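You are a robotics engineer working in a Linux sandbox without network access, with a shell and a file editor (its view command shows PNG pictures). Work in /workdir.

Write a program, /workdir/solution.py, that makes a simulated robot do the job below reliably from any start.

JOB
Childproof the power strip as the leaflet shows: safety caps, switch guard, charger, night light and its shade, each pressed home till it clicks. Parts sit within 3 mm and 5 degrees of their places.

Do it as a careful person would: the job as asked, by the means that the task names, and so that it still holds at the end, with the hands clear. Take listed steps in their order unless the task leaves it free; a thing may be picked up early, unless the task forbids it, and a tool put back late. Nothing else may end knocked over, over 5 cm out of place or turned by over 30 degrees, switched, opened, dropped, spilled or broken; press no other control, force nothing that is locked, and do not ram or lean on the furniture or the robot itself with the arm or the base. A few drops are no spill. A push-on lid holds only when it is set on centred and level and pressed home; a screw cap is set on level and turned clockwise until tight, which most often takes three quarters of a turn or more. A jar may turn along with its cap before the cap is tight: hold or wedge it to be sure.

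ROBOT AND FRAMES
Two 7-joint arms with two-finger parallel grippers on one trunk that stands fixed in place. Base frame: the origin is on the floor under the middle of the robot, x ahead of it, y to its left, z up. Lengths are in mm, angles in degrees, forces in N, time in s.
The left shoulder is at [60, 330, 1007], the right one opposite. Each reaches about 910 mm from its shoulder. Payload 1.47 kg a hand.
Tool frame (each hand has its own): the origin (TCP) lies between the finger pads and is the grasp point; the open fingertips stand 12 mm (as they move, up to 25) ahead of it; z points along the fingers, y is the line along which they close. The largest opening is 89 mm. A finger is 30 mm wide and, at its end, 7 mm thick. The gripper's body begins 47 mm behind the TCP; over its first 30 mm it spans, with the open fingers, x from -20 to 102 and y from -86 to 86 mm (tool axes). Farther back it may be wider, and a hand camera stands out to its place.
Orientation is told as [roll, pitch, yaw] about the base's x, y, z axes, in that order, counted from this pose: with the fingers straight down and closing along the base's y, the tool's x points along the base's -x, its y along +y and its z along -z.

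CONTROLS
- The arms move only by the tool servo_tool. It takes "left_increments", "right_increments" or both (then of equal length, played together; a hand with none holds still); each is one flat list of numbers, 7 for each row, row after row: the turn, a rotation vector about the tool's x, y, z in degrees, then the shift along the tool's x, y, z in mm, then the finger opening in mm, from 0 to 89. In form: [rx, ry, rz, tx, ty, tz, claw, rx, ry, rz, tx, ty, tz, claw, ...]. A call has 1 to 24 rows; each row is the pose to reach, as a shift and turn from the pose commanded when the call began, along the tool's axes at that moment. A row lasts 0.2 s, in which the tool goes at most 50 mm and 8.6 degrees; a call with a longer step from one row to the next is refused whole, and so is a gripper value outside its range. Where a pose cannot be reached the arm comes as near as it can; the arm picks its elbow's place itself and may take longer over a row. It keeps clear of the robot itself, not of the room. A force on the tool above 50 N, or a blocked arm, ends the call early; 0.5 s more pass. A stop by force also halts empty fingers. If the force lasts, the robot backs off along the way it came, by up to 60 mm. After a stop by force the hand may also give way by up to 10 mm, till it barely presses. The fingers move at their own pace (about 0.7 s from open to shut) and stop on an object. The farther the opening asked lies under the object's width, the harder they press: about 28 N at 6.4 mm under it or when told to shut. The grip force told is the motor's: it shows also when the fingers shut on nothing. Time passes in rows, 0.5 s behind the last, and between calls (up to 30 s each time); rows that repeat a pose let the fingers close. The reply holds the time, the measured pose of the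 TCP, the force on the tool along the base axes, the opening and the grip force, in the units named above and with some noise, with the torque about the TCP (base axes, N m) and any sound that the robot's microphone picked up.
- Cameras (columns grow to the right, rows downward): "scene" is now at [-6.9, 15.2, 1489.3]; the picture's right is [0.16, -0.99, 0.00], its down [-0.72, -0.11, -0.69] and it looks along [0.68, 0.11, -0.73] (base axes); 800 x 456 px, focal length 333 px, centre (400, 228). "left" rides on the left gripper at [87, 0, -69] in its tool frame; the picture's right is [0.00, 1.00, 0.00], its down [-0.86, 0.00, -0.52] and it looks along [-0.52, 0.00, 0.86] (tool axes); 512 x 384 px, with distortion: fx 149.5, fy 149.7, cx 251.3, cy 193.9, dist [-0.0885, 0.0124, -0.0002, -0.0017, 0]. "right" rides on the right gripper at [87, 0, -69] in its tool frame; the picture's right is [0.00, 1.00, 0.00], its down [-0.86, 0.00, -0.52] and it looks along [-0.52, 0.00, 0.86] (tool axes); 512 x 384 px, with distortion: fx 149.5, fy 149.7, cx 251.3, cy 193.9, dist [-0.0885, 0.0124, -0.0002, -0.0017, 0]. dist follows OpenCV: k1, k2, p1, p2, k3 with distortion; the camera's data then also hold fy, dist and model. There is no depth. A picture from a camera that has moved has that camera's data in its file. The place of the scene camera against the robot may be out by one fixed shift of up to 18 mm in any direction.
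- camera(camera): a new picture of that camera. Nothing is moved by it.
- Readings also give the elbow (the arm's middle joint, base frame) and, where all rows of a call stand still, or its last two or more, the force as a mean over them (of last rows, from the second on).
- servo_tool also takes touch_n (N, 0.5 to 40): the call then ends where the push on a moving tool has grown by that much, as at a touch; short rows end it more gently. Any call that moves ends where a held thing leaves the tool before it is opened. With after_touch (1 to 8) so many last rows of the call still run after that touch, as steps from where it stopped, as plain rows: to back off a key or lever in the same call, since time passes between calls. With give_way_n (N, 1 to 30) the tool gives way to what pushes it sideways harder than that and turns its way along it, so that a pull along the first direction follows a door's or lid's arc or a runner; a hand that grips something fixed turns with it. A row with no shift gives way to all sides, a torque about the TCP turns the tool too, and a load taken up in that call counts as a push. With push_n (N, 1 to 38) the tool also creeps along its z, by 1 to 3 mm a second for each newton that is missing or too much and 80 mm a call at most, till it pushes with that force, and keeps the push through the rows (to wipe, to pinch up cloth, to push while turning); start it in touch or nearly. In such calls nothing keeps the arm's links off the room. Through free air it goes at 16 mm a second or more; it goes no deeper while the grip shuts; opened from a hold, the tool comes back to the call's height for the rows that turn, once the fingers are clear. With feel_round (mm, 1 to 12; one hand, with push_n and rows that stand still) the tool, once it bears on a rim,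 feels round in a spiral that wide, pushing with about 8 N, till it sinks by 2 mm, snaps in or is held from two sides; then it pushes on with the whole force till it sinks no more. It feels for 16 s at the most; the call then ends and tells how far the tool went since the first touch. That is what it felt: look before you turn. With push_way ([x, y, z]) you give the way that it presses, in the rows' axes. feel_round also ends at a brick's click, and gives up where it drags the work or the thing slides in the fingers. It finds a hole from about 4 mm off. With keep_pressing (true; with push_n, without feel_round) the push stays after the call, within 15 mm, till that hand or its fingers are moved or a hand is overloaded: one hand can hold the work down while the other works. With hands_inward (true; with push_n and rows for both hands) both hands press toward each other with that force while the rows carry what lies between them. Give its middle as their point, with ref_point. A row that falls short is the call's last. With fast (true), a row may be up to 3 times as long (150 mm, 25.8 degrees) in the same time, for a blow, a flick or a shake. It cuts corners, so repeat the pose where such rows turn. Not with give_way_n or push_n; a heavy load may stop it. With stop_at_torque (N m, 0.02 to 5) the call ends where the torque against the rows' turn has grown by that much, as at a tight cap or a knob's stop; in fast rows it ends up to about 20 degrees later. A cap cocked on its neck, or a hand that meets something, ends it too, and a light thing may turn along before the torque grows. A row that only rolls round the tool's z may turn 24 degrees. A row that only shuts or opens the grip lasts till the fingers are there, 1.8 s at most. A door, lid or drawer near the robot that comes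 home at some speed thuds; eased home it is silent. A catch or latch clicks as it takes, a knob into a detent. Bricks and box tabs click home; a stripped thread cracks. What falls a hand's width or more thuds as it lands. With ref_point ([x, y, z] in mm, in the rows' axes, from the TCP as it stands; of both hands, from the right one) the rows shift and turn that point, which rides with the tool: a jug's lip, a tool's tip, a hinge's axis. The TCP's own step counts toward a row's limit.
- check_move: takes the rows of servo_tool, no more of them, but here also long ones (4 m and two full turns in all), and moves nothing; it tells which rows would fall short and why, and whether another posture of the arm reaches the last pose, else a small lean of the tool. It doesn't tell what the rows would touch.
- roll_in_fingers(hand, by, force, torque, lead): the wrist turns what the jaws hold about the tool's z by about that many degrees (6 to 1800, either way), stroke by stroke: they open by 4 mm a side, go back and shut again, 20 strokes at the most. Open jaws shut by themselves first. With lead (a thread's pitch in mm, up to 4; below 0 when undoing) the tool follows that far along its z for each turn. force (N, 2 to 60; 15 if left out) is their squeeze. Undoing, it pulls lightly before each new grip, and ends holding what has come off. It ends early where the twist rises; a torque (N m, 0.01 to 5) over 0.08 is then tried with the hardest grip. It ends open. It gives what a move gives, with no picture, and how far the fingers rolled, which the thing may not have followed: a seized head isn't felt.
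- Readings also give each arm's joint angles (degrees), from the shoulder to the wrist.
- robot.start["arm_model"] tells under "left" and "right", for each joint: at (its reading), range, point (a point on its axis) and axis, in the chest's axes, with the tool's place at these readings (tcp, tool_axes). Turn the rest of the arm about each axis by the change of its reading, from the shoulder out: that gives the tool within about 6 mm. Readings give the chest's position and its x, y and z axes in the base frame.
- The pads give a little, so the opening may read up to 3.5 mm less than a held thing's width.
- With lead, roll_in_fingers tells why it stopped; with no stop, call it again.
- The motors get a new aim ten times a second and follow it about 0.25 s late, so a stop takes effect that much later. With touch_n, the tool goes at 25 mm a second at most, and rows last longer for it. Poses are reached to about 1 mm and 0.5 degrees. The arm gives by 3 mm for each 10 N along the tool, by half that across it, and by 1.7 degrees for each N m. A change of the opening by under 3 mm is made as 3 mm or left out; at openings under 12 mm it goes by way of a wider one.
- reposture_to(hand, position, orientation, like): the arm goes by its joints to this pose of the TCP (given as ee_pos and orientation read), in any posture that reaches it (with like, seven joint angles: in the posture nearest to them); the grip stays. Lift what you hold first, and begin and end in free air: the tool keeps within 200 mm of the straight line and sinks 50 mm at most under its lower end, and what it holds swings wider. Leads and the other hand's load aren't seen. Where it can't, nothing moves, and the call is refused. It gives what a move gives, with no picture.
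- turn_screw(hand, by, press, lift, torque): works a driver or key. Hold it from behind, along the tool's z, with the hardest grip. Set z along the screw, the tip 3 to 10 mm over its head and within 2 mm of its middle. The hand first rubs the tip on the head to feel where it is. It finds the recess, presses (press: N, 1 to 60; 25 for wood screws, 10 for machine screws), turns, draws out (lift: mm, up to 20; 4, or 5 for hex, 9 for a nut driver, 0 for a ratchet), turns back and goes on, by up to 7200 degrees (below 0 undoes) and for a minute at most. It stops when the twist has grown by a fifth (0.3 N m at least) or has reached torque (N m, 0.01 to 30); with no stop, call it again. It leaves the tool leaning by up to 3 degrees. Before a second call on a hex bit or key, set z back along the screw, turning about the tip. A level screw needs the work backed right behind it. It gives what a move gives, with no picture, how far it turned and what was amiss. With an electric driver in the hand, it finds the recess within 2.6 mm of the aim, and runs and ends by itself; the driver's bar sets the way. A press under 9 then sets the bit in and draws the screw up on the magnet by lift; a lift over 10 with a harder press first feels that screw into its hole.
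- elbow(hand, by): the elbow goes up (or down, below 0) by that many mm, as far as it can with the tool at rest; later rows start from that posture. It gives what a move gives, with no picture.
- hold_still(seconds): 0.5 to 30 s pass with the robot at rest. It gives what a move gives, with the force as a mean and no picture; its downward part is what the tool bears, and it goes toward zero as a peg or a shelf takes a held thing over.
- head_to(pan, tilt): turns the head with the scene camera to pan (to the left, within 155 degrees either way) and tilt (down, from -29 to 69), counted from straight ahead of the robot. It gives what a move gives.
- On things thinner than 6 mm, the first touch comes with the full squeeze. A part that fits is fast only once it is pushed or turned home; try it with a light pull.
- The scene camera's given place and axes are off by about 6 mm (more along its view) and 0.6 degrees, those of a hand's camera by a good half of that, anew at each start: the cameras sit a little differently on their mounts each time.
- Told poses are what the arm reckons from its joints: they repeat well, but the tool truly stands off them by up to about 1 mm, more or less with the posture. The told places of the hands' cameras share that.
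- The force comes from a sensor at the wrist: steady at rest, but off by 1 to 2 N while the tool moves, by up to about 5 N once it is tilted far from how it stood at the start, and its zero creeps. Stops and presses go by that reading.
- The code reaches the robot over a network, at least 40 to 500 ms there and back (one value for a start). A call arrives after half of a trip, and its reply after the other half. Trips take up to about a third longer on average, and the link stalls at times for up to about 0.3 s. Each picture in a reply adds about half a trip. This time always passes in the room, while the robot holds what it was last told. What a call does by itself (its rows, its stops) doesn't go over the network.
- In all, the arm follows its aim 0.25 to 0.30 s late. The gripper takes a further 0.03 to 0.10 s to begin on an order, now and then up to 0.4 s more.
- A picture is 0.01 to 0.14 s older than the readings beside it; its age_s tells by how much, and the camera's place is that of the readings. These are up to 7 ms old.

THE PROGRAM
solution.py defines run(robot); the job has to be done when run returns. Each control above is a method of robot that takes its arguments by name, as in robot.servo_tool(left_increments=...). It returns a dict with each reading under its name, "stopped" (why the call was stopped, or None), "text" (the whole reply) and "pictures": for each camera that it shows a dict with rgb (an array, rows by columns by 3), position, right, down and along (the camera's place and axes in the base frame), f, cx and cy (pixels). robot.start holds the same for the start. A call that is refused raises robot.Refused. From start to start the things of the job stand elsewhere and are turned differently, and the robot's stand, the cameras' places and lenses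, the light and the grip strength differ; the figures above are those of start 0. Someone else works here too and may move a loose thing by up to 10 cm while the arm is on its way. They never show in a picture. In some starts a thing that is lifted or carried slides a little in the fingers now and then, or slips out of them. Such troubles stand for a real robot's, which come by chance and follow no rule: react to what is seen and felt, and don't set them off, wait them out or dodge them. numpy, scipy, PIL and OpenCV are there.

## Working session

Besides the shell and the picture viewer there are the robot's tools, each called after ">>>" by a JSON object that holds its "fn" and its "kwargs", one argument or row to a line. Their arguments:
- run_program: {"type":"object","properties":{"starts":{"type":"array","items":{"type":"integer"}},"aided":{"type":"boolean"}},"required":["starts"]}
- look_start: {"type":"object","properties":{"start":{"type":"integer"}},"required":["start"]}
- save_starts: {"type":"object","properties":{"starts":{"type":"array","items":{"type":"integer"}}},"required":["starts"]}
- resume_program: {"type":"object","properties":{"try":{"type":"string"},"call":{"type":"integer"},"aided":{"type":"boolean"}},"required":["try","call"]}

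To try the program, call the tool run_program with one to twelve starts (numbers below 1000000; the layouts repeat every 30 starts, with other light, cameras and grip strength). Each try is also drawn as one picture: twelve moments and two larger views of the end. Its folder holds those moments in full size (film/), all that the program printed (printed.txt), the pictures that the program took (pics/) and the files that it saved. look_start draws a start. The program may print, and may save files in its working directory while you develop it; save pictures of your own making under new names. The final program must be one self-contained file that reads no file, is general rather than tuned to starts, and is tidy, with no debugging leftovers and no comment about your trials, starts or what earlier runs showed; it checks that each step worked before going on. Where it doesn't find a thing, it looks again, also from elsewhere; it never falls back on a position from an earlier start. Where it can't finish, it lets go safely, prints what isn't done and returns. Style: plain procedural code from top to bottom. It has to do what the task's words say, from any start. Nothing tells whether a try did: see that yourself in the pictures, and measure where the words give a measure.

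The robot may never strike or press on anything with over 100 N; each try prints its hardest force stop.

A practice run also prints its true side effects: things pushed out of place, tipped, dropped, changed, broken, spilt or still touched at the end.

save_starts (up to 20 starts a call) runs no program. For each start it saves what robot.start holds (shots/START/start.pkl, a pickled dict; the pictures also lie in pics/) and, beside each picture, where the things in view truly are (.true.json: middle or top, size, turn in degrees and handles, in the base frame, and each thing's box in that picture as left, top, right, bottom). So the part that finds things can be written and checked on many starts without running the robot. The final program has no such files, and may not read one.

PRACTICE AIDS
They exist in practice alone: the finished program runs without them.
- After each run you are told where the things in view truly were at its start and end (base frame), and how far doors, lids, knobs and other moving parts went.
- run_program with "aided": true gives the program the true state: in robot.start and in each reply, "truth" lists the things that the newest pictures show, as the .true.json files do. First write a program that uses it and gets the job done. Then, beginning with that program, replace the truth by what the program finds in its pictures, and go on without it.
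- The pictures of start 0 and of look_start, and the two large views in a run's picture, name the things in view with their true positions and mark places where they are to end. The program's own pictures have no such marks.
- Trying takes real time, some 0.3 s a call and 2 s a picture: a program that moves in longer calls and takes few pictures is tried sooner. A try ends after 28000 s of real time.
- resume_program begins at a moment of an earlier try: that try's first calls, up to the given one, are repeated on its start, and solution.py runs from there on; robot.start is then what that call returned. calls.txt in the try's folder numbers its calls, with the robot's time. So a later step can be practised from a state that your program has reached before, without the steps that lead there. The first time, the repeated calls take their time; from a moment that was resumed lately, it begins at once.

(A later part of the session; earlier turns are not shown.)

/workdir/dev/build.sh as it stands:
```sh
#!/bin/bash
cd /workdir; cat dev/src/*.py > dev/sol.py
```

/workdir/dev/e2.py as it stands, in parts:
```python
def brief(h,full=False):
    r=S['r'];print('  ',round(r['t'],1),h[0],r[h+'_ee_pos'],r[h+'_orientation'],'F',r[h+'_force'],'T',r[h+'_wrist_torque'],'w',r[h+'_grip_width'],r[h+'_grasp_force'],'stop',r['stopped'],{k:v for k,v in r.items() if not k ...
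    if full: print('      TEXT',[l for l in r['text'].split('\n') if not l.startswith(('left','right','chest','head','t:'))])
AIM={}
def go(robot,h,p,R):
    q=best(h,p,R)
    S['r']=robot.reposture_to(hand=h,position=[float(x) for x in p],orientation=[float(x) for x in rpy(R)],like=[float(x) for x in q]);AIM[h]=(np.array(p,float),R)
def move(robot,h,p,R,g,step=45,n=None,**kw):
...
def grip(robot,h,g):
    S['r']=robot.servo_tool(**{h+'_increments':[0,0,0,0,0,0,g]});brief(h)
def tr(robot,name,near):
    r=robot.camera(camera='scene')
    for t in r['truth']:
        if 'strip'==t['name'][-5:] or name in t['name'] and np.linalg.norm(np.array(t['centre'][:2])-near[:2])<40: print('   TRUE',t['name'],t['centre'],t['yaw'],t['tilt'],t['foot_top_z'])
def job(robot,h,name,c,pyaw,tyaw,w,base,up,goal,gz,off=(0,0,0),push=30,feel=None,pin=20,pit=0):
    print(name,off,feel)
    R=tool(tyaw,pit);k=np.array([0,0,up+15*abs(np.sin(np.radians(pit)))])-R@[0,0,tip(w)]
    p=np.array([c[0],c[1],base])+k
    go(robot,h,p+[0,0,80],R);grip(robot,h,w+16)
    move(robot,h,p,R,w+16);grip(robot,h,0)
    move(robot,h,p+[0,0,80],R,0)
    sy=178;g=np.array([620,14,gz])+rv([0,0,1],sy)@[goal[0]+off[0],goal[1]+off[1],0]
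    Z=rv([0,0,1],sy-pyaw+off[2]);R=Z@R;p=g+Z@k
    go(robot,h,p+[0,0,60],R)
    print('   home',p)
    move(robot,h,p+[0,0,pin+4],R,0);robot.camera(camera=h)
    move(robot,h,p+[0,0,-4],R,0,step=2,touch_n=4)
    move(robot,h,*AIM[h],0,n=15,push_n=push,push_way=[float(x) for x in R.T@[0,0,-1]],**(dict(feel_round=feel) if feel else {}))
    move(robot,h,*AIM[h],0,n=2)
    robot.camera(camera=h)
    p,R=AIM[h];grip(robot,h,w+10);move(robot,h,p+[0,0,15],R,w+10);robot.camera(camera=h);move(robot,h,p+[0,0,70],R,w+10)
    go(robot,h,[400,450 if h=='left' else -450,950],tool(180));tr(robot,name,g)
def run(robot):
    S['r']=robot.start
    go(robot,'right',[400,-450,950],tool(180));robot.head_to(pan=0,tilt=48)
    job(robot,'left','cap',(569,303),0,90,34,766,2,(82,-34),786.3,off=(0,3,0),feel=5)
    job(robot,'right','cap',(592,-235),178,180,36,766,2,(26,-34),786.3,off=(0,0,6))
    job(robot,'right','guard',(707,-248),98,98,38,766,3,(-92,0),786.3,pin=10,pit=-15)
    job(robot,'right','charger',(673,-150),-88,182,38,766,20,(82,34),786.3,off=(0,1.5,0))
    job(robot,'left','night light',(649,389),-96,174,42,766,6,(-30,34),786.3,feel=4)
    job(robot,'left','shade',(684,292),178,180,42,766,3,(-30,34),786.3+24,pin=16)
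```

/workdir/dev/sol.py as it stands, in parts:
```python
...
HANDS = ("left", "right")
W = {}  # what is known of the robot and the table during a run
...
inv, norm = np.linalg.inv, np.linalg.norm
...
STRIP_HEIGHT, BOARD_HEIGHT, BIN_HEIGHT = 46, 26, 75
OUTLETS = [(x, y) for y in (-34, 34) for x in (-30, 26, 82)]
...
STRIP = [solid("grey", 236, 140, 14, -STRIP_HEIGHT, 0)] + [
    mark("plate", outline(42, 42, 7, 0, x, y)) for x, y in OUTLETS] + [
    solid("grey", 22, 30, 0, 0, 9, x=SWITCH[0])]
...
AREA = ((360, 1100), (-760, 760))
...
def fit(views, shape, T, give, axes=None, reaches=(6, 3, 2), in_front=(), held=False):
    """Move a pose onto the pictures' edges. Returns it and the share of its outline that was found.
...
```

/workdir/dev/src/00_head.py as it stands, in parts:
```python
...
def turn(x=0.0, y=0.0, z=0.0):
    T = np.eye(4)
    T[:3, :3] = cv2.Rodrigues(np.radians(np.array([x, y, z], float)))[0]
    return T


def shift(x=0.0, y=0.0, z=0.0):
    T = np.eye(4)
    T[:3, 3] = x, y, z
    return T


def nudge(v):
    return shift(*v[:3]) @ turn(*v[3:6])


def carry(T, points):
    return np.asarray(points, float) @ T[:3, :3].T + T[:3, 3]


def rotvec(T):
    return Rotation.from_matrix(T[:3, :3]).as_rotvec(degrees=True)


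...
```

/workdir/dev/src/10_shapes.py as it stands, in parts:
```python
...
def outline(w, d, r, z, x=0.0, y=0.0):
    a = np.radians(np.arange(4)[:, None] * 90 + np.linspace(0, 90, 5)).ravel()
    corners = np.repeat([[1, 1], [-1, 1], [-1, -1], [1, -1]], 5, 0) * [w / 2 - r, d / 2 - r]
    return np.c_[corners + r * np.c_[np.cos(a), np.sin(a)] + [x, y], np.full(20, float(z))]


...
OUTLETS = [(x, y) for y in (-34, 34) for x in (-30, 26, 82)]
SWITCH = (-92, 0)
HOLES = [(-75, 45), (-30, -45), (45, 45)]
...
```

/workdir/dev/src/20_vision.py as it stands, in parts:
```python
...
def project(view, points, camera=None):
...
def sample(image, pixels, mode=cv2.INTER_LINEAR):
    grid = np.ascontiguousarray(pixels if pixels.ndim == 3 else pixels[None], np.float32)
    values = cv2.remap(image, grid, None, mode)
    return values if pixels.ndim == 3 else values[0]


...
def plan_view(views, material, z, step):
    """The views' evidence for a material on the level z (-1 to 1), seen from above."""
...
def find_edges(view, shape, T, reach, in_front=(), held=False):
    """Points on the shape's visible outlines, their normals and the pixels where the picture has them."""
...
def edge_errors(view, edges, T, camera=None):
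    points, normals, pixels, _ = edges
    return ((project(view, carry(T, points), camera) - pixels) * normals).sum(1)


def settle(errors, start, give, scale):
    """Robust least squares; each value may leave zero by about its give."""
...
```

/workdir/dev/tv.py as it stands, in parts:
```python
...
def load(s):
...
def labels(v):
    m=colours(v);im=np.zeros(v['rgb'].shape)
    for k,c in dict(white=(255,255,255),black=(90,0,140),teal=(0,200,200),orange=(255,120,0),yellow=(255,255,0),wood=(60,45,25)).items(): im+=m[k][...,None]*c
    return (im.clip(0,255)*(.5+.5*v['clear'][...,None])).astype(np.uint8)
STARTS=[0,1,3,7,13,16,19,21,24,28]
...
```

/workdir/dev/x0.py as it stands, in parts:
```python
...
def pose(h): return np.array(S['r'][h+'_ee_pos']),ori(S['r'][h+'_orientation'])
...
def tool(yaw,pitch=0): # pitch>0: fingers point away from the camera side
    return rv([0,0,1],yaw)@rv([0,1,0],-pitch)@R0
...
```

View /workdir/pics/a.png

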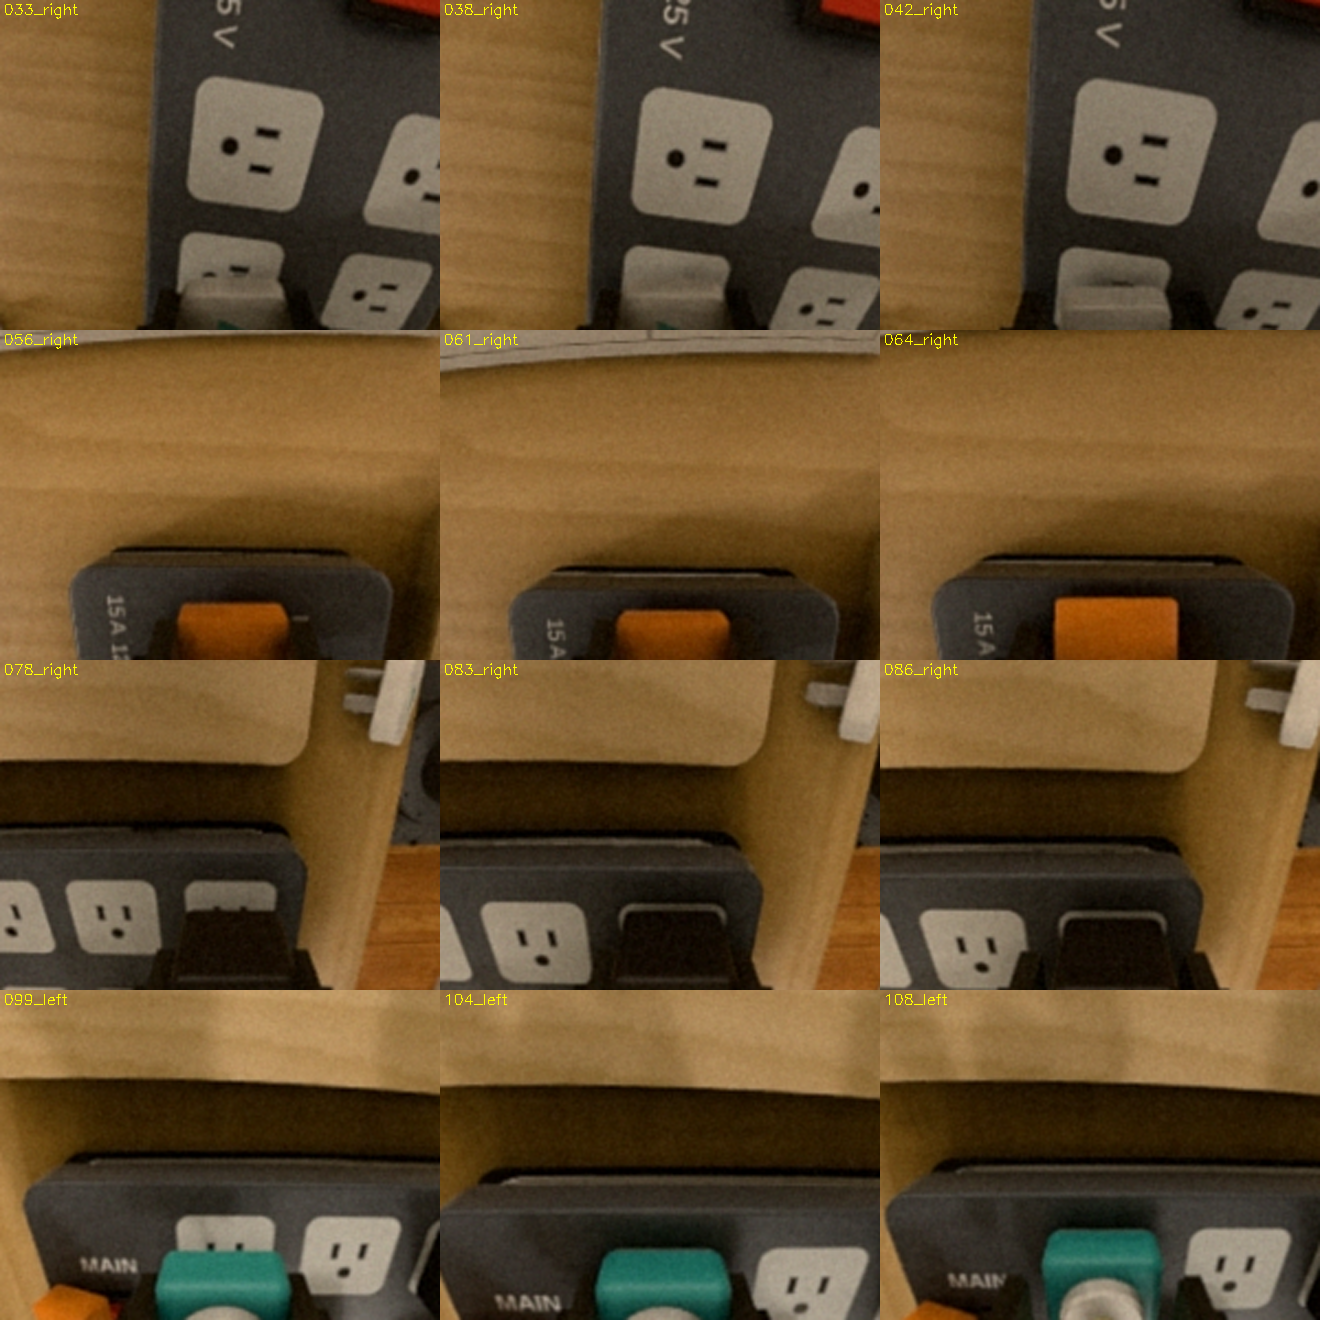

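```bash
cd /workdir
cat > dev/src/30_survey.py <<'E'

# ------------------------------------------------------ the table's layout

def match(layers, z, step, angles, allowed=None):
    """The best place on the level z for a flat pattern.

    Layers are (plan view, patches); patches are (outline, weight), later ones on top.
    """
    half = int(max(np.abs(points[:, :2]).max() for _, patches in layers for points, _ in patches) * 1.42 / step)
    best = (-np.inf, None)
    for angle in angles:
        score = 0
        for plan, patches in layers:
            kernel = np.zeros((2 * half + 1, 2 * half + 1), np.float32)
            for points, weight in patches:
                corners = carry(turn(z=angle), points)[:, :2] / step + half
                cv2.fillConvexPoly(kernel, (corners * 16).astype(np.int32), weight, shift=4)
            score = score + cv2.filter2D(plan, -1, kernel / np.abs(kernel).sum(), borderType=cv2.BORDER_CONSTANT)
        score = np.where(True if allowed is None else allowed, score / len(layers), -1)
        row, column = np.unravel_index(score.argmax(), score.shape)
        if score.max() > best[0]:
            best = score.max(), shift(AREA[0][0] + column * step, AREA[1][0] + row * step, z) @ turn(z=angle)
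    return best


def find_strip(views):
    z = W["table"] + STRIP_HEIGHT
    plates = [(outline(176, 130, 0, 0, x=26), -1)] + [(points, 1) for _, points, _ in STRIP[1:7]]
    body = [(outline(276, 180, 30, 0), 1), (outline(236, 140, 14, 0), -0.5)]
    return match([(plan_view(views, "plate", z, 4), plates), (plan_view(views, "wood", z, 4), body)],
                 z, 4, range(0, 360, 5))


def balance(name, views):
    """Take a camera's white from the outlets' plates."""
    spots = carry(W["strip"], [(x + a, y + b, 0) for x, y in OUTLETS for a in (-14, 14) for b in (-12, 0, 12)])
    tints = []
    for view in views:
        pixels = project(view, spots)
        rgb = sample(view["rgb"], pixels)[sample(view["clear"], pixels, cv2.INTER_NEAREST) > 0]
        tints += list(rgb / (rgb[:, 1:2] + 1e-3))
        view.pop("maps", None)
    W["white"][name] = np.median(tints, 0)


def calibrate(views):
    """Find the strip's pose and how the cameras really sit from the outlets' edges."""
    names = sorted({view["name"] for view in views})
    strip, values = W["strip"], np.zeros(6 + 6 * len(names))
    give = [20, 20, 1, 0, 0, 10] + [4, 4, 4, 0.5, 0.5, 0.5] * len(names)

    def unpack(v):
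        W["strip"] = strip @ nudge(v)
        for index, name in enumerate(names, 1):
            W["mount"][name] = nudge(v[6 * index:])

    def errors(v):
        unpack(v)
        return np.concatenate([edge_errors(view, e, W["strip"]) for view, e in zip(views, edges)])

    edges = []
    for view in views:
        alone = fit([view], STRIP, strip, (8, 8, 8, 0, 0, 4), reaches=(7, 4, 2))[0]
        edges.append(find_edges(view, STRIP, alone, 2))
    for scale in (5, 1, 0.4):
        values = settle(errors, values, give, scale)
    return (np.abs(errors(values)) < 0.7).mean()
E
cat > dev/t1.py <<'E'
from tv import *
for s in STARTS:
    V,T=load(s);t0=time.time()
    S=[v for v in V if v['tag'] in('scene','survey')]
    sc,W['strip']=find_strip(S);t1=time.time()
    st=[t for t in T if t['name']=='power strip'][0]
    def show(): return (W['strip'][:3,3]-[*st['centre'][:2],786.3]).round(1),round((rotvec(W['strip'])[2]-st['yaw']+180)%360-180,1)
    a=show()
    near=[v for v in V if v['tag']=='cal' or v['tag']=='survey' and norm(v['told'][:3,3]-W['strip'][:3,3])<300]
    q=calibrate(near);t2=time.time()
    for h in W['mount']: balance(h,[v for v in V if v['name']==h and v['tag'] in('scene','survey','cal')])
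    print(s,round(sc,2),*a,'->',*show(),len(near),round(q,2),round(t1-t0,1),round(t2-t1,1),[(W['mount'][h][:3,3].round(1),rotvec(W['mount'][h]).round(2)) for h in HANDS])
E
bash dev/build.sh; cd dev; python3 t1.py
```

```text
0 0.6 [-2.   3.  -0.3] 1.0 -> [0.1 0.3 0.7] 0.0 7 0.98 0.9 0.4 [(array([-0.5, -0.9, -1.2]), array([-0.21,  0.25, -0.16])), (array([1.3, 1.9, 5.5]), array([0.16, 0.18, 0.05]))]
1 0.66 [ 2.   0.  -0.3] -0.0 -> [1.  1.1 1.2] 0.1 7 0.98 0.8 0.3 [(array([-2.8,  2.1,  3.7]), array([-0.16,  0.13, -0.2 ])), (array([ 1.7, -0.2, -0.4]), array([-0.21,  0.09,  0.07]))]
3 0.61 [-2.  -4.  -0.3] -1.0 -> [-0.1 -0.5  0.3] 0.2 12 0.93 0.8 0.5 [(array([-5. , -3.7,  0.6]), array([0.38, 0.19, 0.42])), (array([ 0.7,  1. , -2.7]), array([ 0.01, -0.01, -0.46]))]
7 0.6 [ 4.   3.  -0.3] 2.0 -> [-0.4 -0.3  0.4] 0.5 10 0.99 0.7 0.4 [(array([1.4, 3.9, 0.9]), array([-0.17, -0.13,  0.11])), (array([2.4, 1. , 7.8]), array([-0.34,  0.32, -0.13]))]
13 0.57 [ 4.   3.  -0.3] -2.0 -> [ 0.  -0.1  0.4] 0.6 10 0.94 0.8 0.5 [(array([0.3, 3.3, 6.8]), array([-0.18, -0.01, -0.36])), (array([0.5, 1.1, 1.4]), array([ 0.42,  0.2 , -0.34]))]
16 0.61 [ 4.  -5.  -0.3] -1.0 -> [-0.  -0.8 -0. ] -0.2 7 1.0 0.7 0.3 [(array([-2.3,  3.3,  4.5]), array([-0.03, -0.08,  0.24])), (array([ 0.9,  0.7, -6.3]), array([0.17, 0.1 , 0.01]))]
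19 0.65 [-1.   5.  -0.3] -2.0 -> [ 0.4 -0.2  0.2] -0.1 12 0.99 0.8 0.5 [(array([4. , 0.2, 4.1]), array([ 0.03,  0.27, -0.23])), (array([ 0.6, -0.4, -0.6]), array([-0.1 ,  0.42, -0.16]))]
21 0.59 [ 2.  -2.  -0.3] 1.0 -> [0.7 0.1 0. ] 0.3 7 0.99 0.7 0.3 [(array([-3.1,  3.3, -7.3]), array([-0.03,  0.02, -0.15])), (array([-0.2,  2.7, -3.1]), array([-0.19, -0.2 , -0.35]))]
24 0.67 [-4.   6.  -0.3] 2.0 -> [-0.1 -0.1  0.1] -0.5 9 0.98 0.8 0.3 [(array([ 4.3, -5.9, -3. ]), array([-0.19, -0.03,  0.29])), (array([4.3, 1.4, 2.5]), array([ 0.31, -0.37,  0.38]))]
28 0.63 [-3.  -8.  -0.3] -1.0 -> [-0.3 -1.1  0.5] -0.1 10 0.9 0.7 0.4 [(array([-3.2, -0.5,  2.7]), array([ 0.16, -0.1 , -0.45])), (array([ 3.4, -1.9, -6.5]), array([-0.52,  0.14,  0.18]))]
```

```bash
cd /workdir/dev; cat >> tv.py <<'E'
def prep(s):
    V,T=load(s)
    S=[v for v in V if v['tag'] in('scene','survey')]
    sc,W['strip']=find_strip(S)
    near=[v for v in V if v['tag']=='cal' or v['tag']=='survey' and norm(v['told'][:3,3]-W['strip'][:3,3])<300]
    calibrate(near)
    for h in W['mount']: balance(h,[v for v in V if v['name']==h and v['tag'] in('scene','survey','cal')])
    for v in V: v.pop('maps',None)
    return V,T
E
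cat > t2.py <<'E'
from tv import *
Z=[0,2,4,6,8,10];acc={z:[] for z in Z}
for s in STARTS:
    V,T=prep(s)
    for v in V:
        if v['tag']!='cal':continue
        for z in Z:
            x,y=np.meshgrid(np.arange(-122,-62,1/7),np.arange(30,-30,-1/7))
            px=project(v,carry(W['strip'],np.stack([x,y,x*0+z],-1)))
            if sample(v['clear'],px,0).min()>0: acc[z].append(sample(v['rgb'],px,cv2.INTER_CUBIC)/W['white'][v['name']])
R=[]
for z in Z:
    im=(np.mean(acc[z],0)/255).clip(0,1)**.6*300;im=im.clip(0,255).astype(np.uint8)
    for k in range(-120,-62,10): cv2.line(im,((k+122)*7,0),((k+122)*7,420),(0,255,0),1);cv2.putText(im,str(k),((k+122)*7,415),0,.4,(255,255,0))
    for k in range(-20,30,10): cv2.line(im,(0,(30-k)*7),(420,(30-k)*7),(0,255,0),1);cv2.putText(im,str(k),(0,(30-k)*7),0,.4,(255,255,0))
    cv2.putText(im,f'z{z} n{len(acc[z])}',(5,15),0,.6,(255,255,0));R.append(im)
cv2.imwrite('../pics/a.png',np.vstack([np.hstack(R[:3]),np.hstack(R[3:])])[:,:,::-1])
E
python3 t2.py
```

```text
(no output)
```

View /workdir/pics/a.png

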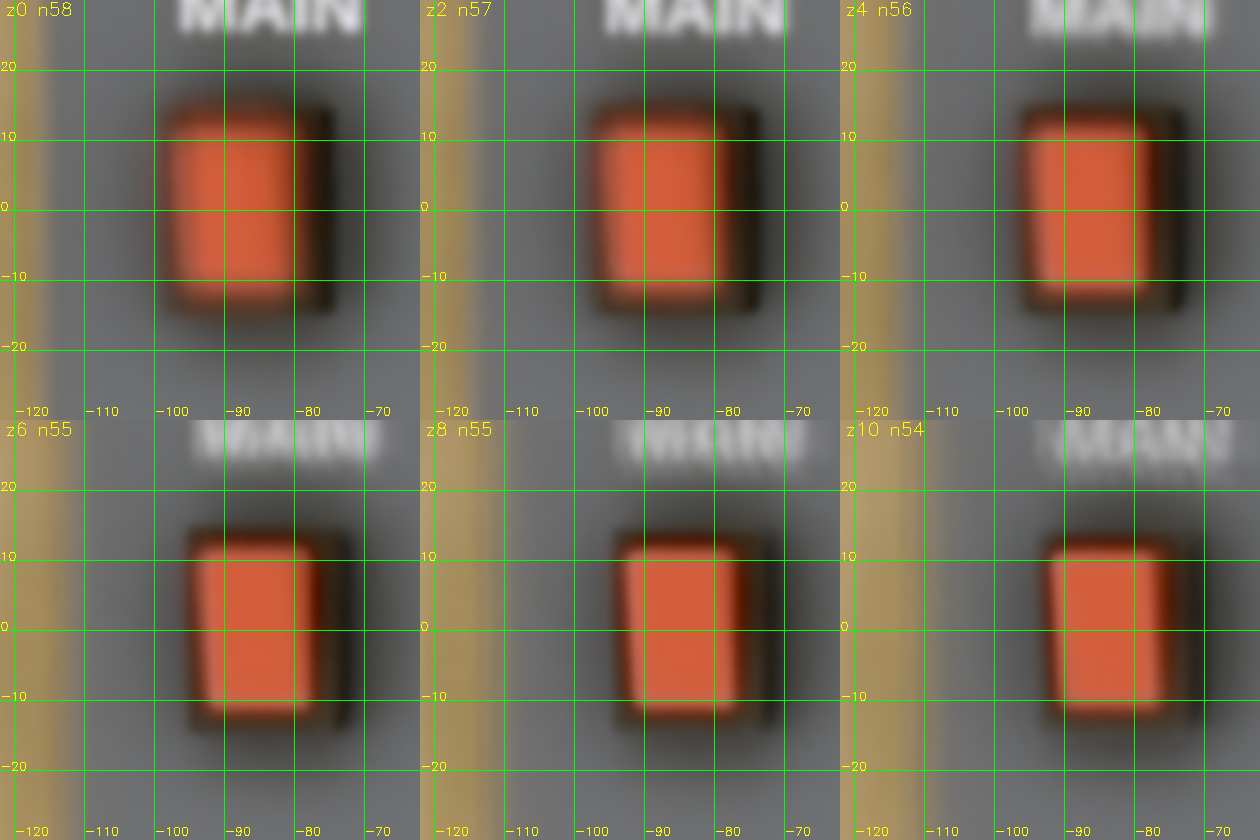

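```bash
cd /workdir; sed -i 's/SWITCH = (-92, 0)/SWITCH = (-85, 0)/' dev/src/10_shapes.py; python3 - <<'E'
s=open('dev/e2.py').read()
s=s[:s.index("    job(robot,'left','cap',(569")]+'''    job(robot,'right','cap',(592,-235),178,180,36,766,2,(26,-34),786.3,off=(0,0,4),feel=4)
    job(robot,'left','cap',(569,303),0,90,34,766,2,(82,-34),786.3,off=(0,0,-7),feel=4)
    job(robot,'right','guard',(707,-248),98,98,38,766,3,(-85,0),786.3,pin=10,pit=-15,feel=3)
    job(robot,'left','night light',(649,389),-96,174,42,766,6,(-30,34),786.3,feel=4)
    job(robot,'left','shade',(684,292),178,180,42,766,3,(-30,34),786.3+24,pin=16,feel=3)
'''
s=s.replace("    go(robot,h,p+[0,0,80],R);grip(robot,h,w+16)\n","""    go(robot,h,p+[0,0,80],R);grip(robot,h,w+16)
    if name=='shade':
        p=np.array([[t for t in robot.camera(camera=h)['truth'] if name in t['name']][0]['centre'][:2]+[base]][0])+k;move(robot,h,p+[0,0,80],R,w+16)
""").replace("if full:","if 0:")
open('dev/e2.py','w').write(s)
E
cat dev/x0.py dev/kin0.py dev/e2.py > solution.py
cat > dev/last.sh <<'E'
d=$(ls -d /workdir/runs/* | tail -1); echo $d; grep -v "F \[-\?0\.[0-9], -\?0\.[0-9], -\?0\.[0-9]\].*stop None {}" $d/printed.txt | sed 's/T \[[^]]*\]//; s/; the commanded pose.*{/ {/' | cut -c1-300
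E
```

```text
(no output)
```

>>> {"fn": "run_program", "kwargs": {
  "starts": [2],
  "aided": true
}}

```text
start 2: the program ran to its end; ended at 174 s after 94 calls; force stops 0; side effects: none; picture: runs/011_start2/film.png
truly, at the start (base frame, mm): power strip middle [620.0, 14.0, 767.0], turned 178.0 degrees; outlet safety cap middle [514.0, 214.0, 752.0], turned -156.0 degrees; outlet safety cap middle [569.0, 303.0, 761.0], turned 0.0 degrees; outlet safety cap middle [469.0, -112.0, 752.0], turned -8.0 degrees; outlet safety cap middle [592.0, -235.0, 761.0], turned 178.0 degrees; switch guard middle [707.0, -248.0, 775.0], turned -82.0 degrees; wall charger middle [673.0, -150.0, 777.0], turned -88.0 degrees; plug-in night light middle [649.0, 389.0, 775.0], turned -96.0 degrees; night light shade middle [684.0, 292.0, 782.0], turned -93.0 degrees; left plug parts board middle [601.0, 347.0, 753.0], turned -93.0 degrees
truly, at the end (base frame, mm): power strip middle [618.0, 12.0, 767.0], turned 177.0 degrees; outlet safety cap middle [514.0, 214.0, 752.0], turned -156.0 degrees; outlet safety cap middle [538.0, 50.0, 798.0], turned 170.0 degrees; outlet safety cap middle [469.0, -112.0, 752.0], turned -8.0 degrees; outlet safety cap middle [594.0, 47.0, 786.0], turned 177.0 degrees; switch guard middle [703.0, 7.0, 796.0], turned -3.0 degrees; wall charger middle [673.0, -150.0, 777.0], turned -88.0 degrees; plug-in night light middle [646.0, -24.0, 796.0], turned 177.0 degrees; night light shade middle [647.0, -24.0, 828.0], turned -101.0 degrees; left plug parts board middle [601.0, 347.0, 753.0], turned -93.0 degrees; right plug parts board middle [625.0, -192.0, 753.0], turned -94.0 degrees; small laundry bin middle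 [805.0, -435.0, 777.0], turned -90.0 degrees
3, 86.9] F [-0.2, 0.2, 2.0] T [0.08, 0.1, -0.04] w 42.1 27.7 stop None {}
   134.3 l [646.5, -24.0, 813.5] [0.3, 0.3, 86.9] F [0.4, -0.1, 0.4] T [0.02, 0.05, 0.0] w 52.1 0.1 stop None {}
   135.3 l [646.1, -23.8, 828.5] [0.3, 0.3, 86.9] F [0.1, 0.0, -0.4] T [0.01, 0.01, 0.0] w 52.1 0.1 stop None {}
   136.7 l [646.0, -24.6, 884.4] [0.2, 0.4, 86.9] F [0.2, 0.1, -0.4] T [0.01, 0.04, -0.01] w 52.1 0.1 stop None {}
   TRUE power strip [618.0, 12.0, 767.0] 177.0 0 [740.0, 795.0]
   TRUE plug-in night light [646.0, -24.0, 796.0] 177.0 0 [766.0, 825.0]
shade (0, 0, 0) 3
   142.9 l [684.6, 292.0, 872.6] [-0.2, -0.1, -179.8] F [0.2, 0.1, -0.1] T [-0.01, 0.02, 0.0] w 58.1 0.0 stop None {}
   144.3 l [684.6, 292.0, 872.7] [-0.2, -0.1, -179.8] F [0.2, 0.1, 0.0] T [-0.01, 0.01, 0.0] w 58.1 0.0 stop None {}
   145.6 l [684.0, 292.2, 792.5] [-0.2, -0.2, -179.8] F [0.1, -0.3, -0.5] T [0.04, 0.0, 0.0] w 58.1 0.0 stop None {}
   147.3 l [684.1, 292.3, 792.7] [-0.2, -0.1, -179.8] F [0.1, -0.2, -0.4] T [0.02, 0.0, 0.0] w 42.1 27.4 stop None {}
   148.6 l [683.7, 292.0, 872.7] [-0.1, -0.2, -179.8] F [0.2, -0.2, 0.0] T [0.04, 0.01, 0.0] w 42.1 27.8 stop None {}
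   home [648.79514192 -21.02627302 837.08      ]
   151.8 l [649.0, -20.9, 858.3] [0.0, -0.1, -179.9] F [0.1, -0.1, 0.1] T [0.02, 0.0, 0.0] w 42.1 27.8 stop None {}
   155.0 l [649.9, -21.4, 844.0] [-0.1, -0.1, -179.9] F [0.0, 0.1, 0.2] T [0.01, -0.01, 0.01] w 42.1 27.6 stop stopped in row 10 (left hand): the force on the tool changed by as much as was asked; the commanded pose now lies on the row's line, as far along as the tool got {}
   164.1 l [649.9, -22.8, 834.1] [1.3, -1.4, 179.6] F [0.1, 0.0, 0.8] T [0.04, 0.07, 0.01] w 41.6 27.2 stop stopped in row 15 (left hand): it sank and bears again, or is held from two sides; the commanded pose is now the measured one {'the left tool went since the first touch': [0.1, -1.4, -10.1]}
   166.0 l [649.9, -22.8, 834.1] [1.2, -1.3, 179.6] F [-0.8, 0.5, 3.1] T [0.08, 0.07, 0.02] w 41.6 26.4 stop None {}
   167.4 l [650.0, -22.5, 831.3] [1.2, -1.3, 179.6] F [0.4, -0.1, -0.3] T [0.02, 0.05, -0.01] w 52.4 0.1 stop None {}
   168.4 l [649.9, -22.7, 846.0] [1.3, -1.3, 179.6] F [0.2, -0.3, 0.3] T [0.05, 0.01, 0.0] w 52.4 0.1 stop None {}
   170.0 l [649.8, -22.5, 901.7] [1.2, -1.3, 179.6] F [0.4, -0.2, -0.1] T [0.05, 0.04, 0.0] w 52.4 0.0 stop None {}
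   TRUE power strip [618.0, 12.0, 767.0] 177.0 0 [740.0, 795.0]
   TRUE night light shade [647.0, -24.0, 828.0] -101.0 0 [811.0, 844.0]
```

```bash
bash /workdir/dev/last.sh
```

```text
/workdir/runs/011_start2
cap (0, 0, 4) 4
   home [595.20242139  48.88667503 812.66      ]
   19.0 r [595.6, 49.1, 828.0] [0.1, -0.1, -176.0] F [0.1, 0.3, 0.5]  w 36.5 27.9 stop stopped in row 7 (right hand): the force on the tool changed by as much as was asked {}
   30.1 r [594.2, 49.4, 815.8] [0.8, 0.9, 179.6] F [-0.3, 0.3, 0.4]  w 36.5 28.1 stop stopped in row 15 (right hand): it sank and bears again, or is held from two sides {'the right tool went since the first touch': [-1.5, 0.3, -12.1]}
   TRUE power strip [620.0, 14.0, 767.0] 178.0 0 [740.0, 795.0]
   TRUE outlet safety cap [595.0, 49.0, 785.0] 178.0 1 [769.0, 801.0]
cap (0, 0, -7) 4
   home [539.23653507  50.84104685 812.84      ]
   52.8 l [539.3, 50.9, 831.2] [0.0, -0.1, -98.9] F [0.3, -0.1, -0.3]  w 34.0 27.4 stop stopped in row 6 (left hand): the force on the tool changed by as much as was asked {}
   62.8 l [541.1, 51.5, 828.9] [-3.5, -0.7, -99.2] F [-0.3, 0.4, 0.5]  w 34.0 28.2 stop stopped in row 15 (left hand): it sank and bears again, or is held from two sides {'the left tool went since the first touch': [1.5, 0.8, -2.7]}
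   TRUE power strip [620.0, 14.0, 767.0] 178.0 0 [740.0, 795.0]
   TRUE outlet safety cap [539.0, 51.0, 798.0] 171.0 4 [781.0, 815.0]
guard (0, 0, 0) 3
   home [698.69378814  11.25195236 816.53837216]
   86.0 r [699.3, 10.7, 821.8] [0.1, 15.1, 178.2] F [0.4, 0.5, 1.0]  w 38.1 27.2 stop stopped in row 6 (right hand): the force on the tool changed by as much as was asked {}
   103.3 r [696.0, 7.6, 821.1] [-0.4, 17.8, 178.2] F [7.0, 9.3, 5.2]  w 38.1 28.0 stop None {'the right tool went since the first touch': [-3.1, -3.8, -0.4]}
   104.4 r [696.0, 7.6, 821.1] [-0.4, 17.8, 178.2] F [7.2, 9.2, 5.5]  w 38.1 28.1 stop None {}
   107.1 r [693.1, 1.6, 828.6] [0.5, 17.0, 178.5] F [0.4, 3.0, 0.3]  w 48.1 1.3 stop None {}
   TRUE power strip [618.0, 12.0, 767.0] 177.0 0 [740.0, 795.0]
   TRUE switch guard [703.0, 7.0, 796.0] -3.0 0 [787.0, 805.0]
night light (0, 0, 0) 4
   home [648.79514192 -21.02627302 816.08      ]
   125.1 l [649.9, -21.4, 836.0] [-0.2, -0.1, 88.0] F [0.3, -0.2, 0.4]  w 42.1 28.0 stop stopped in row 6 (left hand): the force on the tool changed by as much as was asked {}
   131.0 l [646.7, -24.2, 815.6] [0.3, 0.4, 86.9] F [-0.1, 0.0, 0.7]  w 42.1 27.7 stop stopped in row 15 (left hand): it sank and bears again, or is held from two sides {'the left tool went since the first touch': [-3.3, -2.9, -20.2], 'heard': 'snap'}
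   132.9 l [646.7, -24.2, 815.6] [0.2, 0.3, 86.9] F [-0.2, 0.2, 2.0]  w 42.1 27.7 stop None {}
   TRUE power strip [618.0, 12.0, 767.0] 177.0 0 [740.0, 795.0]
   TRUE plug-in night light [646.0, -24.0, 796.0] 177.0 0 [766.0, 825.0]
shade (0, 0, 0) 3
   home [648.79514192 -21.02627302 837.08      ]
   155.0 l [649.9, -21.4, 844.0] [-0.1, -0.1, -179.9] F [0.0, 0.1, 0.2]  w 42.1 27.6 stop stopped in row 10 (left hand): the force on the tool changed by as much as was asked {}
   164.1 l [649.9, -22.8, 834.1] [1.3, -1.4, 179.6] F [0.1, 0.0, 0.8]  w 41.6 27.2 stop stopped in row 15 (left hand): it sank and bears again, or is held from two sides {'the left tool went since the first touch': [0.1, -1.4, -10.1]}
   166.0 l [649.9, -22.8, 834.1] [1.2, -1.3, 179.6] F [-0.8, 0.5, 3.1]  w 41.6 26.4 stop None {}
   TRUE power strip [618.0, 12.0, 767.0] 177.0 0 [740.0, 795.0]
   TRUE night light shade [647.0, -24.0, 828.0] -101.0 0 [811.0, 844.0]
```

```bash
cd /workdir; tail -3 runs/011_start2/calls.txt | cut -c1-150; python3 - <<'E'
s=open('dev/e2.py').read()
s=s[:s.index("def run")]+'''
def press(robot,h,name,c,top,R):
    print(name)
    p=np.array([c[0],c[1],top])-R@[0,0,24.6]+[0,0,15*abs(R[2,0])];print('   home',p)
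    go(robot,h,p+[0,0,70],R);grip(robot,h,0)
    move(robot,h,p+[0,0,6],R,0)
    move(robot,h,p+[0,0,-4],R,0,step=2,touch_n=4)
    for k in range(14):
        move(robot,h,AIM[h][0]-[0,0,2],R,0)
        if S['r'][h+'_force'][2]>44 or S['r']['stopped']: break
    move(robot,h,p+[0,0,70],R,0)
    go(robot,h,[400,450 if h=='left' else -450,950],tool(180));tr(robot,name,p)
def run(robot):
    S['r']=robot.start
    press(robot,'left','shade',(647,-24),844,tool(180))
    press(robot,'left','guard',(703,7),805,tool(180,-10))
    press(robot,'left','cap',(594,47),801,tool(180))
'''
open('dev/e3.py','w').write(s)
E
cat dev/x0.py dev/kin0.py dev/e3.py > solution.py
```

```text
92 170.0 s servo_tool
93 173.4 s reposture_to
94 173.6 s camera
```

>>> {"fn": "resume_program", "kwargs": {
  "try": "011_start2",
  "call": 94,
  "aided": true
}}

```text
start 2: the program ran to its end; ended at 249 s after 63 calls; force stops 0; side effects: none; picture: runs/012_start2/film.png
truly, at the start (base frame, mm): power strip middle [620.0, 14.0, 767.0], turned 178.0 degrees; outlet safety cap middle [514.0, 214.0, 752.0], turned -156.0 degrees; outlet safety cap middle [569.0, 303.0, 761.0], turned 0.0 degrees; outlet safety cap middle [469.0, -112.0, 752.0], turned -8.0 degrees; outlet safety cap middle [592.0, -235.0, 761.0], turned 178.0 degrees; switch guard middle [707.0, -248.0, 775.0], turned -82.0 degrees; wall charger middle [673.0, -150.0, 777.0], turned -88.0 degrees; plug-in night light middle [649.0, 389.0, 775.0], turned -96.0 degrees; night light shade middle [684.0, 292.0, 782.0], turned -93.0 degrees; left plug parts board middle [601.0, 347.0, 753.0], turned -93.0 degrees
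truly, at the end (base frame, mm): power strip middle [618.0, 11.0, 767.0], turned 177.0 degrees; outlet safety cap middle [514.0, 214.0, 752.0], turned -156.0 degrees; outlet safety cap middle [537.0, 49.0, 798.0], turned 170.0 degrees; outlet safety cap middle [469.0, -112.0, 752.0], turned -8.0 degrees; outlet safety cap middle [594.0, 47.0, 782.0], turned 177.0 degrees; switch guard middle [703.0, 7.0, 795.0], turned -3.0 degrees; wall charger middle [673.0, -150.0, 777.0], turned -88.0 degrees; plug-in night light middle [647.0, -24.0, 796.0], turned 177.0 degrees; night light shade middle [647.0, -24.0, 827.0], turned -101.0 degrees; left plug parts board middle [601.0, 347.0, 753.0], turned -93.0 degrees; right plug parts board middle [625.0, -192.0, 753.0], turned -94.0 degrees; small laundry bin middle [805.0, -435.0, 777.0], turned -90.0 degrees
0] 177.0 0 [740.0, 795.0]
   TRUE switch guard [703.0, 7.0, 795.0] -3.0 0 [786.0, 804.0]
cap
   home [594.   47.  825.6]
   228.1 l [593.7, 47.0, 895.5] [-0.1, 0.0, 179.9] F [0.4, 0.0, 0.1] T [0.0, 0.05, -0.01] w 0.0 22.6 stop None {}
   229.3 l [594.4, 46.6, 831.9] [-0.1, 0.0, 179.9] F [0.6, -0.4, 0.4] T [0.06, 0.07, 0.01] w 0.0 22.7 stop None {}
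   231.0 l [594.4, 46.8, 825.6] [-0.1, -0.1, 179.9] F [0.3, -0.1, 0.9] T [0.02, 0.04, 0.01] w 0.0 22.6 stop stopped in row 5 (left hand): the force on the tool changed by as much as was asked; the commanded pose now lies on the row's line, as far along as the tool got {}
   231.9 l [594.3, 46.8, 825.5] [-0.1, 0.1, 179.9] F [1.0, 0.5, 3.2] T [-0.02, 0.05, 0.01] w 0.0 23.2 stop None {}
   232.8 l [594.3, 46.8, 825.5] [-0.1, 0.0, 179.9] F [-2.4, 1.9, 6.8] T [0.0, 0.08, 0.01] w 0.0 22.0 stop None {}
   233.8 l [594.4, 46.7, 825.4] [-0.1, 0.0, 179.9] F [-3.8, 2.9, 10.1] T [0.0, 0.17, 0.0] w 0.0 22.4 stop None {}
   234.7 l [594.4, 46.6, 825.4] [0.0, 0.0, 179.9] F [-3.8, 3.2, 12.8] T [0.04, 0.2, 0.0] w 0.0 22.3 stop None {}
   235.6 l [594.4, 46.0, 825.2] [0.0, 0.1, 179.9] F [-3.7, 2.3, 14.7] T [0.04, 0.36, 0.01] w 0.0 21.9 stop None {}
   236.6 l [594.5, 45.7, 825.1] [0.0, -0.1, 179.9] F [-7.2, 3.9, 18.7] T [0.09, 0.43, 0.01] w 0.0 21.8 stop None {}
   237.5 l [594.5, 45.7, 825.1] [0.0, 0.0, 179.9] F [-6.5, 4.3, 20.1] T [0.1, 0.45, 0.02] w 0.0 22.4 stop None {}
   238.4 l [594.5, 45.7, 825.1] [0.0, 0.0, 179.9] F [-8.1, 5.4, 23.1] T [0.12, 0.48, 0.01] w 0.0 21.8 stop None {}
   239.3 l [594.5, 45.5, 824.3] [0.0, 0.0, 179.9] F [-7.1, 3.5, 21.6] T [0.27, 0.52, -0.02] w 0.0 21.9 stop None {}
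   240.2 l [595.0, 45.2, 821.3] [0.0, 0.1, 179.9] F [-8.4, 4.3, 24.4] T [0.19, 0.44, 0.01] w 0.0 21.6 stop None {'heard': 'snap'}
   241.2 l [594.9, 45.3, 821.3] [0.0, 0.2, 179.9] F [-10.2, 5.2, 27.7] T [0.21, 0.43, 0.01] w 0.0 21.5 stop None {}
   242.1 l [594.9, 45.5, 821.1] [0.0, 0.2, 179.9] F [-12.0, 6.4, 30.7] T [0.21, 0.47, 0.0] w 0.0 22.0 stop None {}
   243.0 l [595.0, 45.5, 821.1] [-0.1, 0.1, 179.9] F [-13.2, 8.2, 33.0] T [0.24, 0.53, -0.01] w 0.0 22.0 stop None {}
   243.9 l [595.0, 45.5, 821.0] [-0.1, 0.2, 179.9] F [-15.2, 9.2, 36.3] T [0.28, 0.55, 0.01] w 0.0 21.6 stop None {}
   245.4 l [593.2, 47.3, 896.0] [-0.1, 0.0, 179.9] F [0.5, 0.0, 0.5] T [-0.01, 0.04, -0.01] w 0.0 22.1 stop None {}
   TRUE power strip [618.0, 11.0, 767.0] 177.0 0 [740.0, 795.0]
   TRUE outlet safety cap [594.0, 47.0, 782.0] 177.0 0 [766.0, 797.0]
```

```bash
bash /workdir/dev/last.sh | sed 's/ w 0.0 2[0-9.]* stop//'
```

```text
/workdir/runs/012_start2
shade
   home [647.  -24.  868.6]
   182.4 l [647.2, -24.1, 868.6] [-0.1, 0.1, -179.9] F [0.2, 0.0, 0.7]  stopped in row 5 (left hand): the force on the tool changed by as much as was asked {}
   183.3 l [647.3, -24.1, 868.5] [-0.1, 0.2, -179.9] F [-0.5, 0.4, 3.0]  None {}
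   184.3 l [647.4, -24.2, 868.5] [0.0, 0.2, -179.9] F [-1.6, 1.1, 5.4]  None {}
   185.2 l [647.5, -24.2, 868.4] [0.1, 0.1, -179.9] F [-2.7, 1.6, 8.0]  None {}
   186.1 l [647.5, -24.2, 868.4] [0.1, 0.2, -179.9] F [-2.5, 2.0, 10.1]  None {}
   187.0 l [647.5, -24.3, 868.4] [0.2, 0.2, -179.9] F [-3.4, 2.6, 12.4]  None {}
   188.0 l [647.7, -24.3, 868.3] [0.2, 0.3, -179.9] F [-4.6, 3.3, 14.8]  None {}
   188.9 l [648.1, -24.7, 868.1] [0.2, 0.3, -179.9] F [-4.7, 3.2, 16.8]  None {}
   189.8 l [648.3, -24.7, 868.0] [0.3, 0.3, -179.9] F [-5.5, 3.1, 18.3]  None {}
   190.8 l [648.4, -24.7, 868.0] [0.3, 0.4, -179.9] F [-7.1, 4.0, 20.9]  None {}
   191.7 l [648.3, -24.8, 868.0] [0.4, 0.5, -179.9] F [-6.8, 4.3, 23.2]  None {}
   192.6 l [648.2, -24.5, 867.4] [0.4, 0.4, -179.9] F [-10.0, 6.0, 25.9]  None {'heard': 'snap'}
   193.5 l [648.4, -24.5, 867.4] [0.4, 0.4, -179.9] F [-11.1, 6.7, 28.9]  None {}
   194.5 l [648.4, -24.5, 867.4] [0.5, 0.6, -179.9] F [-10.9, 7.0, 31.1]  None {}
   195.4 l [648.5, -24.5, 867.4] [0.5, 0.6, -179.9] F [-11.9, 7.8, 33.7]  None {}
   TRUE power strip [618.0, 11.0, 767.0] 177.0 0 [740.0, 795.0]
   TRUE night light shade [646.0, -24.0, 827.0] -101.0 0 [810.0, 843.0]
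guard
   home [698.72825483   7.         831.83099339]
   206.1 l [698.8, 6.8, 831.7] [-0.1, 10.2, -179.8] F [0.3, -0.2, 0.4]  stopped in row 5 (left hand): the force on the tool changed by as much as was asked {}
   207.1 l [699.1, 6.6, 831.5] [0.0, 9.7, 179.7] F [0.1, 0.2, 2.8]  None {}
   208.0 l [699.2, 6.5, 831.4] [-0.1, 9.7, 179.7] F [-1.7, 1.4, 5.9]  None {}
   208.9 l [699.3, 6.5, 831.4] [0.0, 9.7, 179.7] F [-3.5, 2.4, 8.3]  None {}
   209.9 l [699.5, 6.6, 831.3] [0.0, 9.7, 179.7] F [-4.6, 3.1, 11.1]  None {}
   210.8 l [699.5, 6.6, 831.2] [0.0, 9.7, 179.7] F [-6.2, 3.9, 13.3]  None {}
   211.7 l [699.5, 6.6, 831.2] [0.0, 9.6, 179.7] F [-7.4, 4.7, 15.7]  None {}
   212.7 l [699.5, 6.6, 831.0] [0.0, 9.6, 179.6] F [-9.2, 5.5, 18.1]  None {}
   213.8 l [699.0, 6.5, 830.5] [0.0, 9.6, 179.6] F [-9.8, 5.9, 19.4]  None {}
   214.7 l [698.8, 6.6, 830.3] [0.1, 9.7, 179.6] F [-10.5, 5.6, 21.8]  None {}
   215.6 l [698.8, 6.6, 830.2] [0.0, 9.6, 179.6] F [-12.3, 7.4, 24.6]  None {}
   216.5 l [698.9, 6.5, 830.2] [0.0, 9.6, 179.6] F [-13.7, 8.3, 27.0]  None {}
   217.5 l [699.3, 6.8, 829.8] [0.0, 9.6, 179.6] F [-15.0, 9.1, 28.9]  None {'heard': 'snap'}
   218.4 l [699.3, 6.8, 829.8] [0.1, 9.6, 179.6] F [-16.4, 9.7, 31.7]  None {}
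   219.3 l [699.3, 6.7, 829.8] [0.1, 9.6, 179.6] F [-17.7, 10.5, 33.9]  None {}
   TRUE power strip [618.0, 11.0, 767.0] 177.0 0 [740.0, 795.0]
   TRUE switch guard [703.0, 7.0, 795.0] -3.0 0 [786.0, 804.0]
cap
   home [594.   47.  825.6]
   231.0 l [594.4, 46.8, 825.6] [-0.1, -0.1, 179.9] F [0.3, -0.1, 0.9]  stopped in row 5 (left hand): the force on the tool changed by as much as was asked {}
   231.9 l [594.3, 46.8, 825.5] [-0.1, 0.1, 179.9] F [1.0, 0.5, 3.2]  None {}
   232.8 l [594.3, 46.8, 825.5] [-0.1, 0.0, 179.9] F [-2.4, 1.9, 6.8]  None {}
   233.8 l [594.4, 46.7, 825.4] [-0.1, 0.0, 179.9] F [-3.8, 2.9, 10.1]  None {}
   234.7 l [594.4, 46.6, 825.4] [0.0, 0.0, 179.9] F [-3.8, 3.2, 12.8]  None {}
   235.6 l [594.4, 46.0, 825.2] [0.0, 0.1, 179.9] F [-3.7, 2.3, 14.7]  None {}
   236.6 l [594.5, 45.7, 825.1] [0.0, -0.1, 179.9] F [-7.2, 3.9, 18.7]  None {}
   237.5 l [594.5, 45.7, 825.1] [0.0, 0.0, 179.9] F [-6.5, 4.3, 20.1]  None {}
   238.4 l [594.5, 45.7, 825.1] [0.0, 0.0, 179.9] F [-8.1, 5.4, 23.1]  None {}
   239.3 l [594.5, 45.5, 824.3] [0.0, 0.0, 179.9] F [-7.1, 3.5, 21.6]  None {}
   240.2 l [595.0, 45.2, 821.3] [0.0, 0.1, 179.9] F [-8.4, 4.3, 24.4]  None {'heard': 'snap'}
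   241.2 l [594.9, 45.3, 821.3] [0.0, 0.2, 179.9] F [-10.2, 5.2, 27.7]  None {}
   242.1 l [594.9, 45.5, 821.1] [0.0, 0.2, 179.9] F [-12.0, 6.4, 30.7]  None {}
   243.0 l [595.0, 45.5, 821.1] [-0.1, 0.1, 179.9] F [-13.2, 8.2, 33.0]  None {}
   243.9 l [595.0, 45.5, 821.0] [-0.1, 0.2, 179.9] F [-15.2, 9.2, 36.3]  None {}
   TRUE power strip [618.0, 11.0, 767.0] 177.0 0 [740.0, 795.0]
   TRUE outlet safety cap [594.0, 47.0, 782.0] 177.0 0 [766.0, 797.0]
```

```bash
cd /workdir
cd dev; cat > t3.py <<'E'
from tv import *
R=[]
for s in(1,13,24,28,3):
    V,T=prep(s);S=[v for v in V if v['tag']=='survey']
    R.append(np.hstack([S[3]['rgb'][:230].astype(np.uint8),labels(S[3])[:230],labels(S[6])[:230]]))
cv2.imwrite('../pics/a.png',np.vstack(R)[:,:,::-1])
E
python3 t3.py
```

```text
(no output)
```

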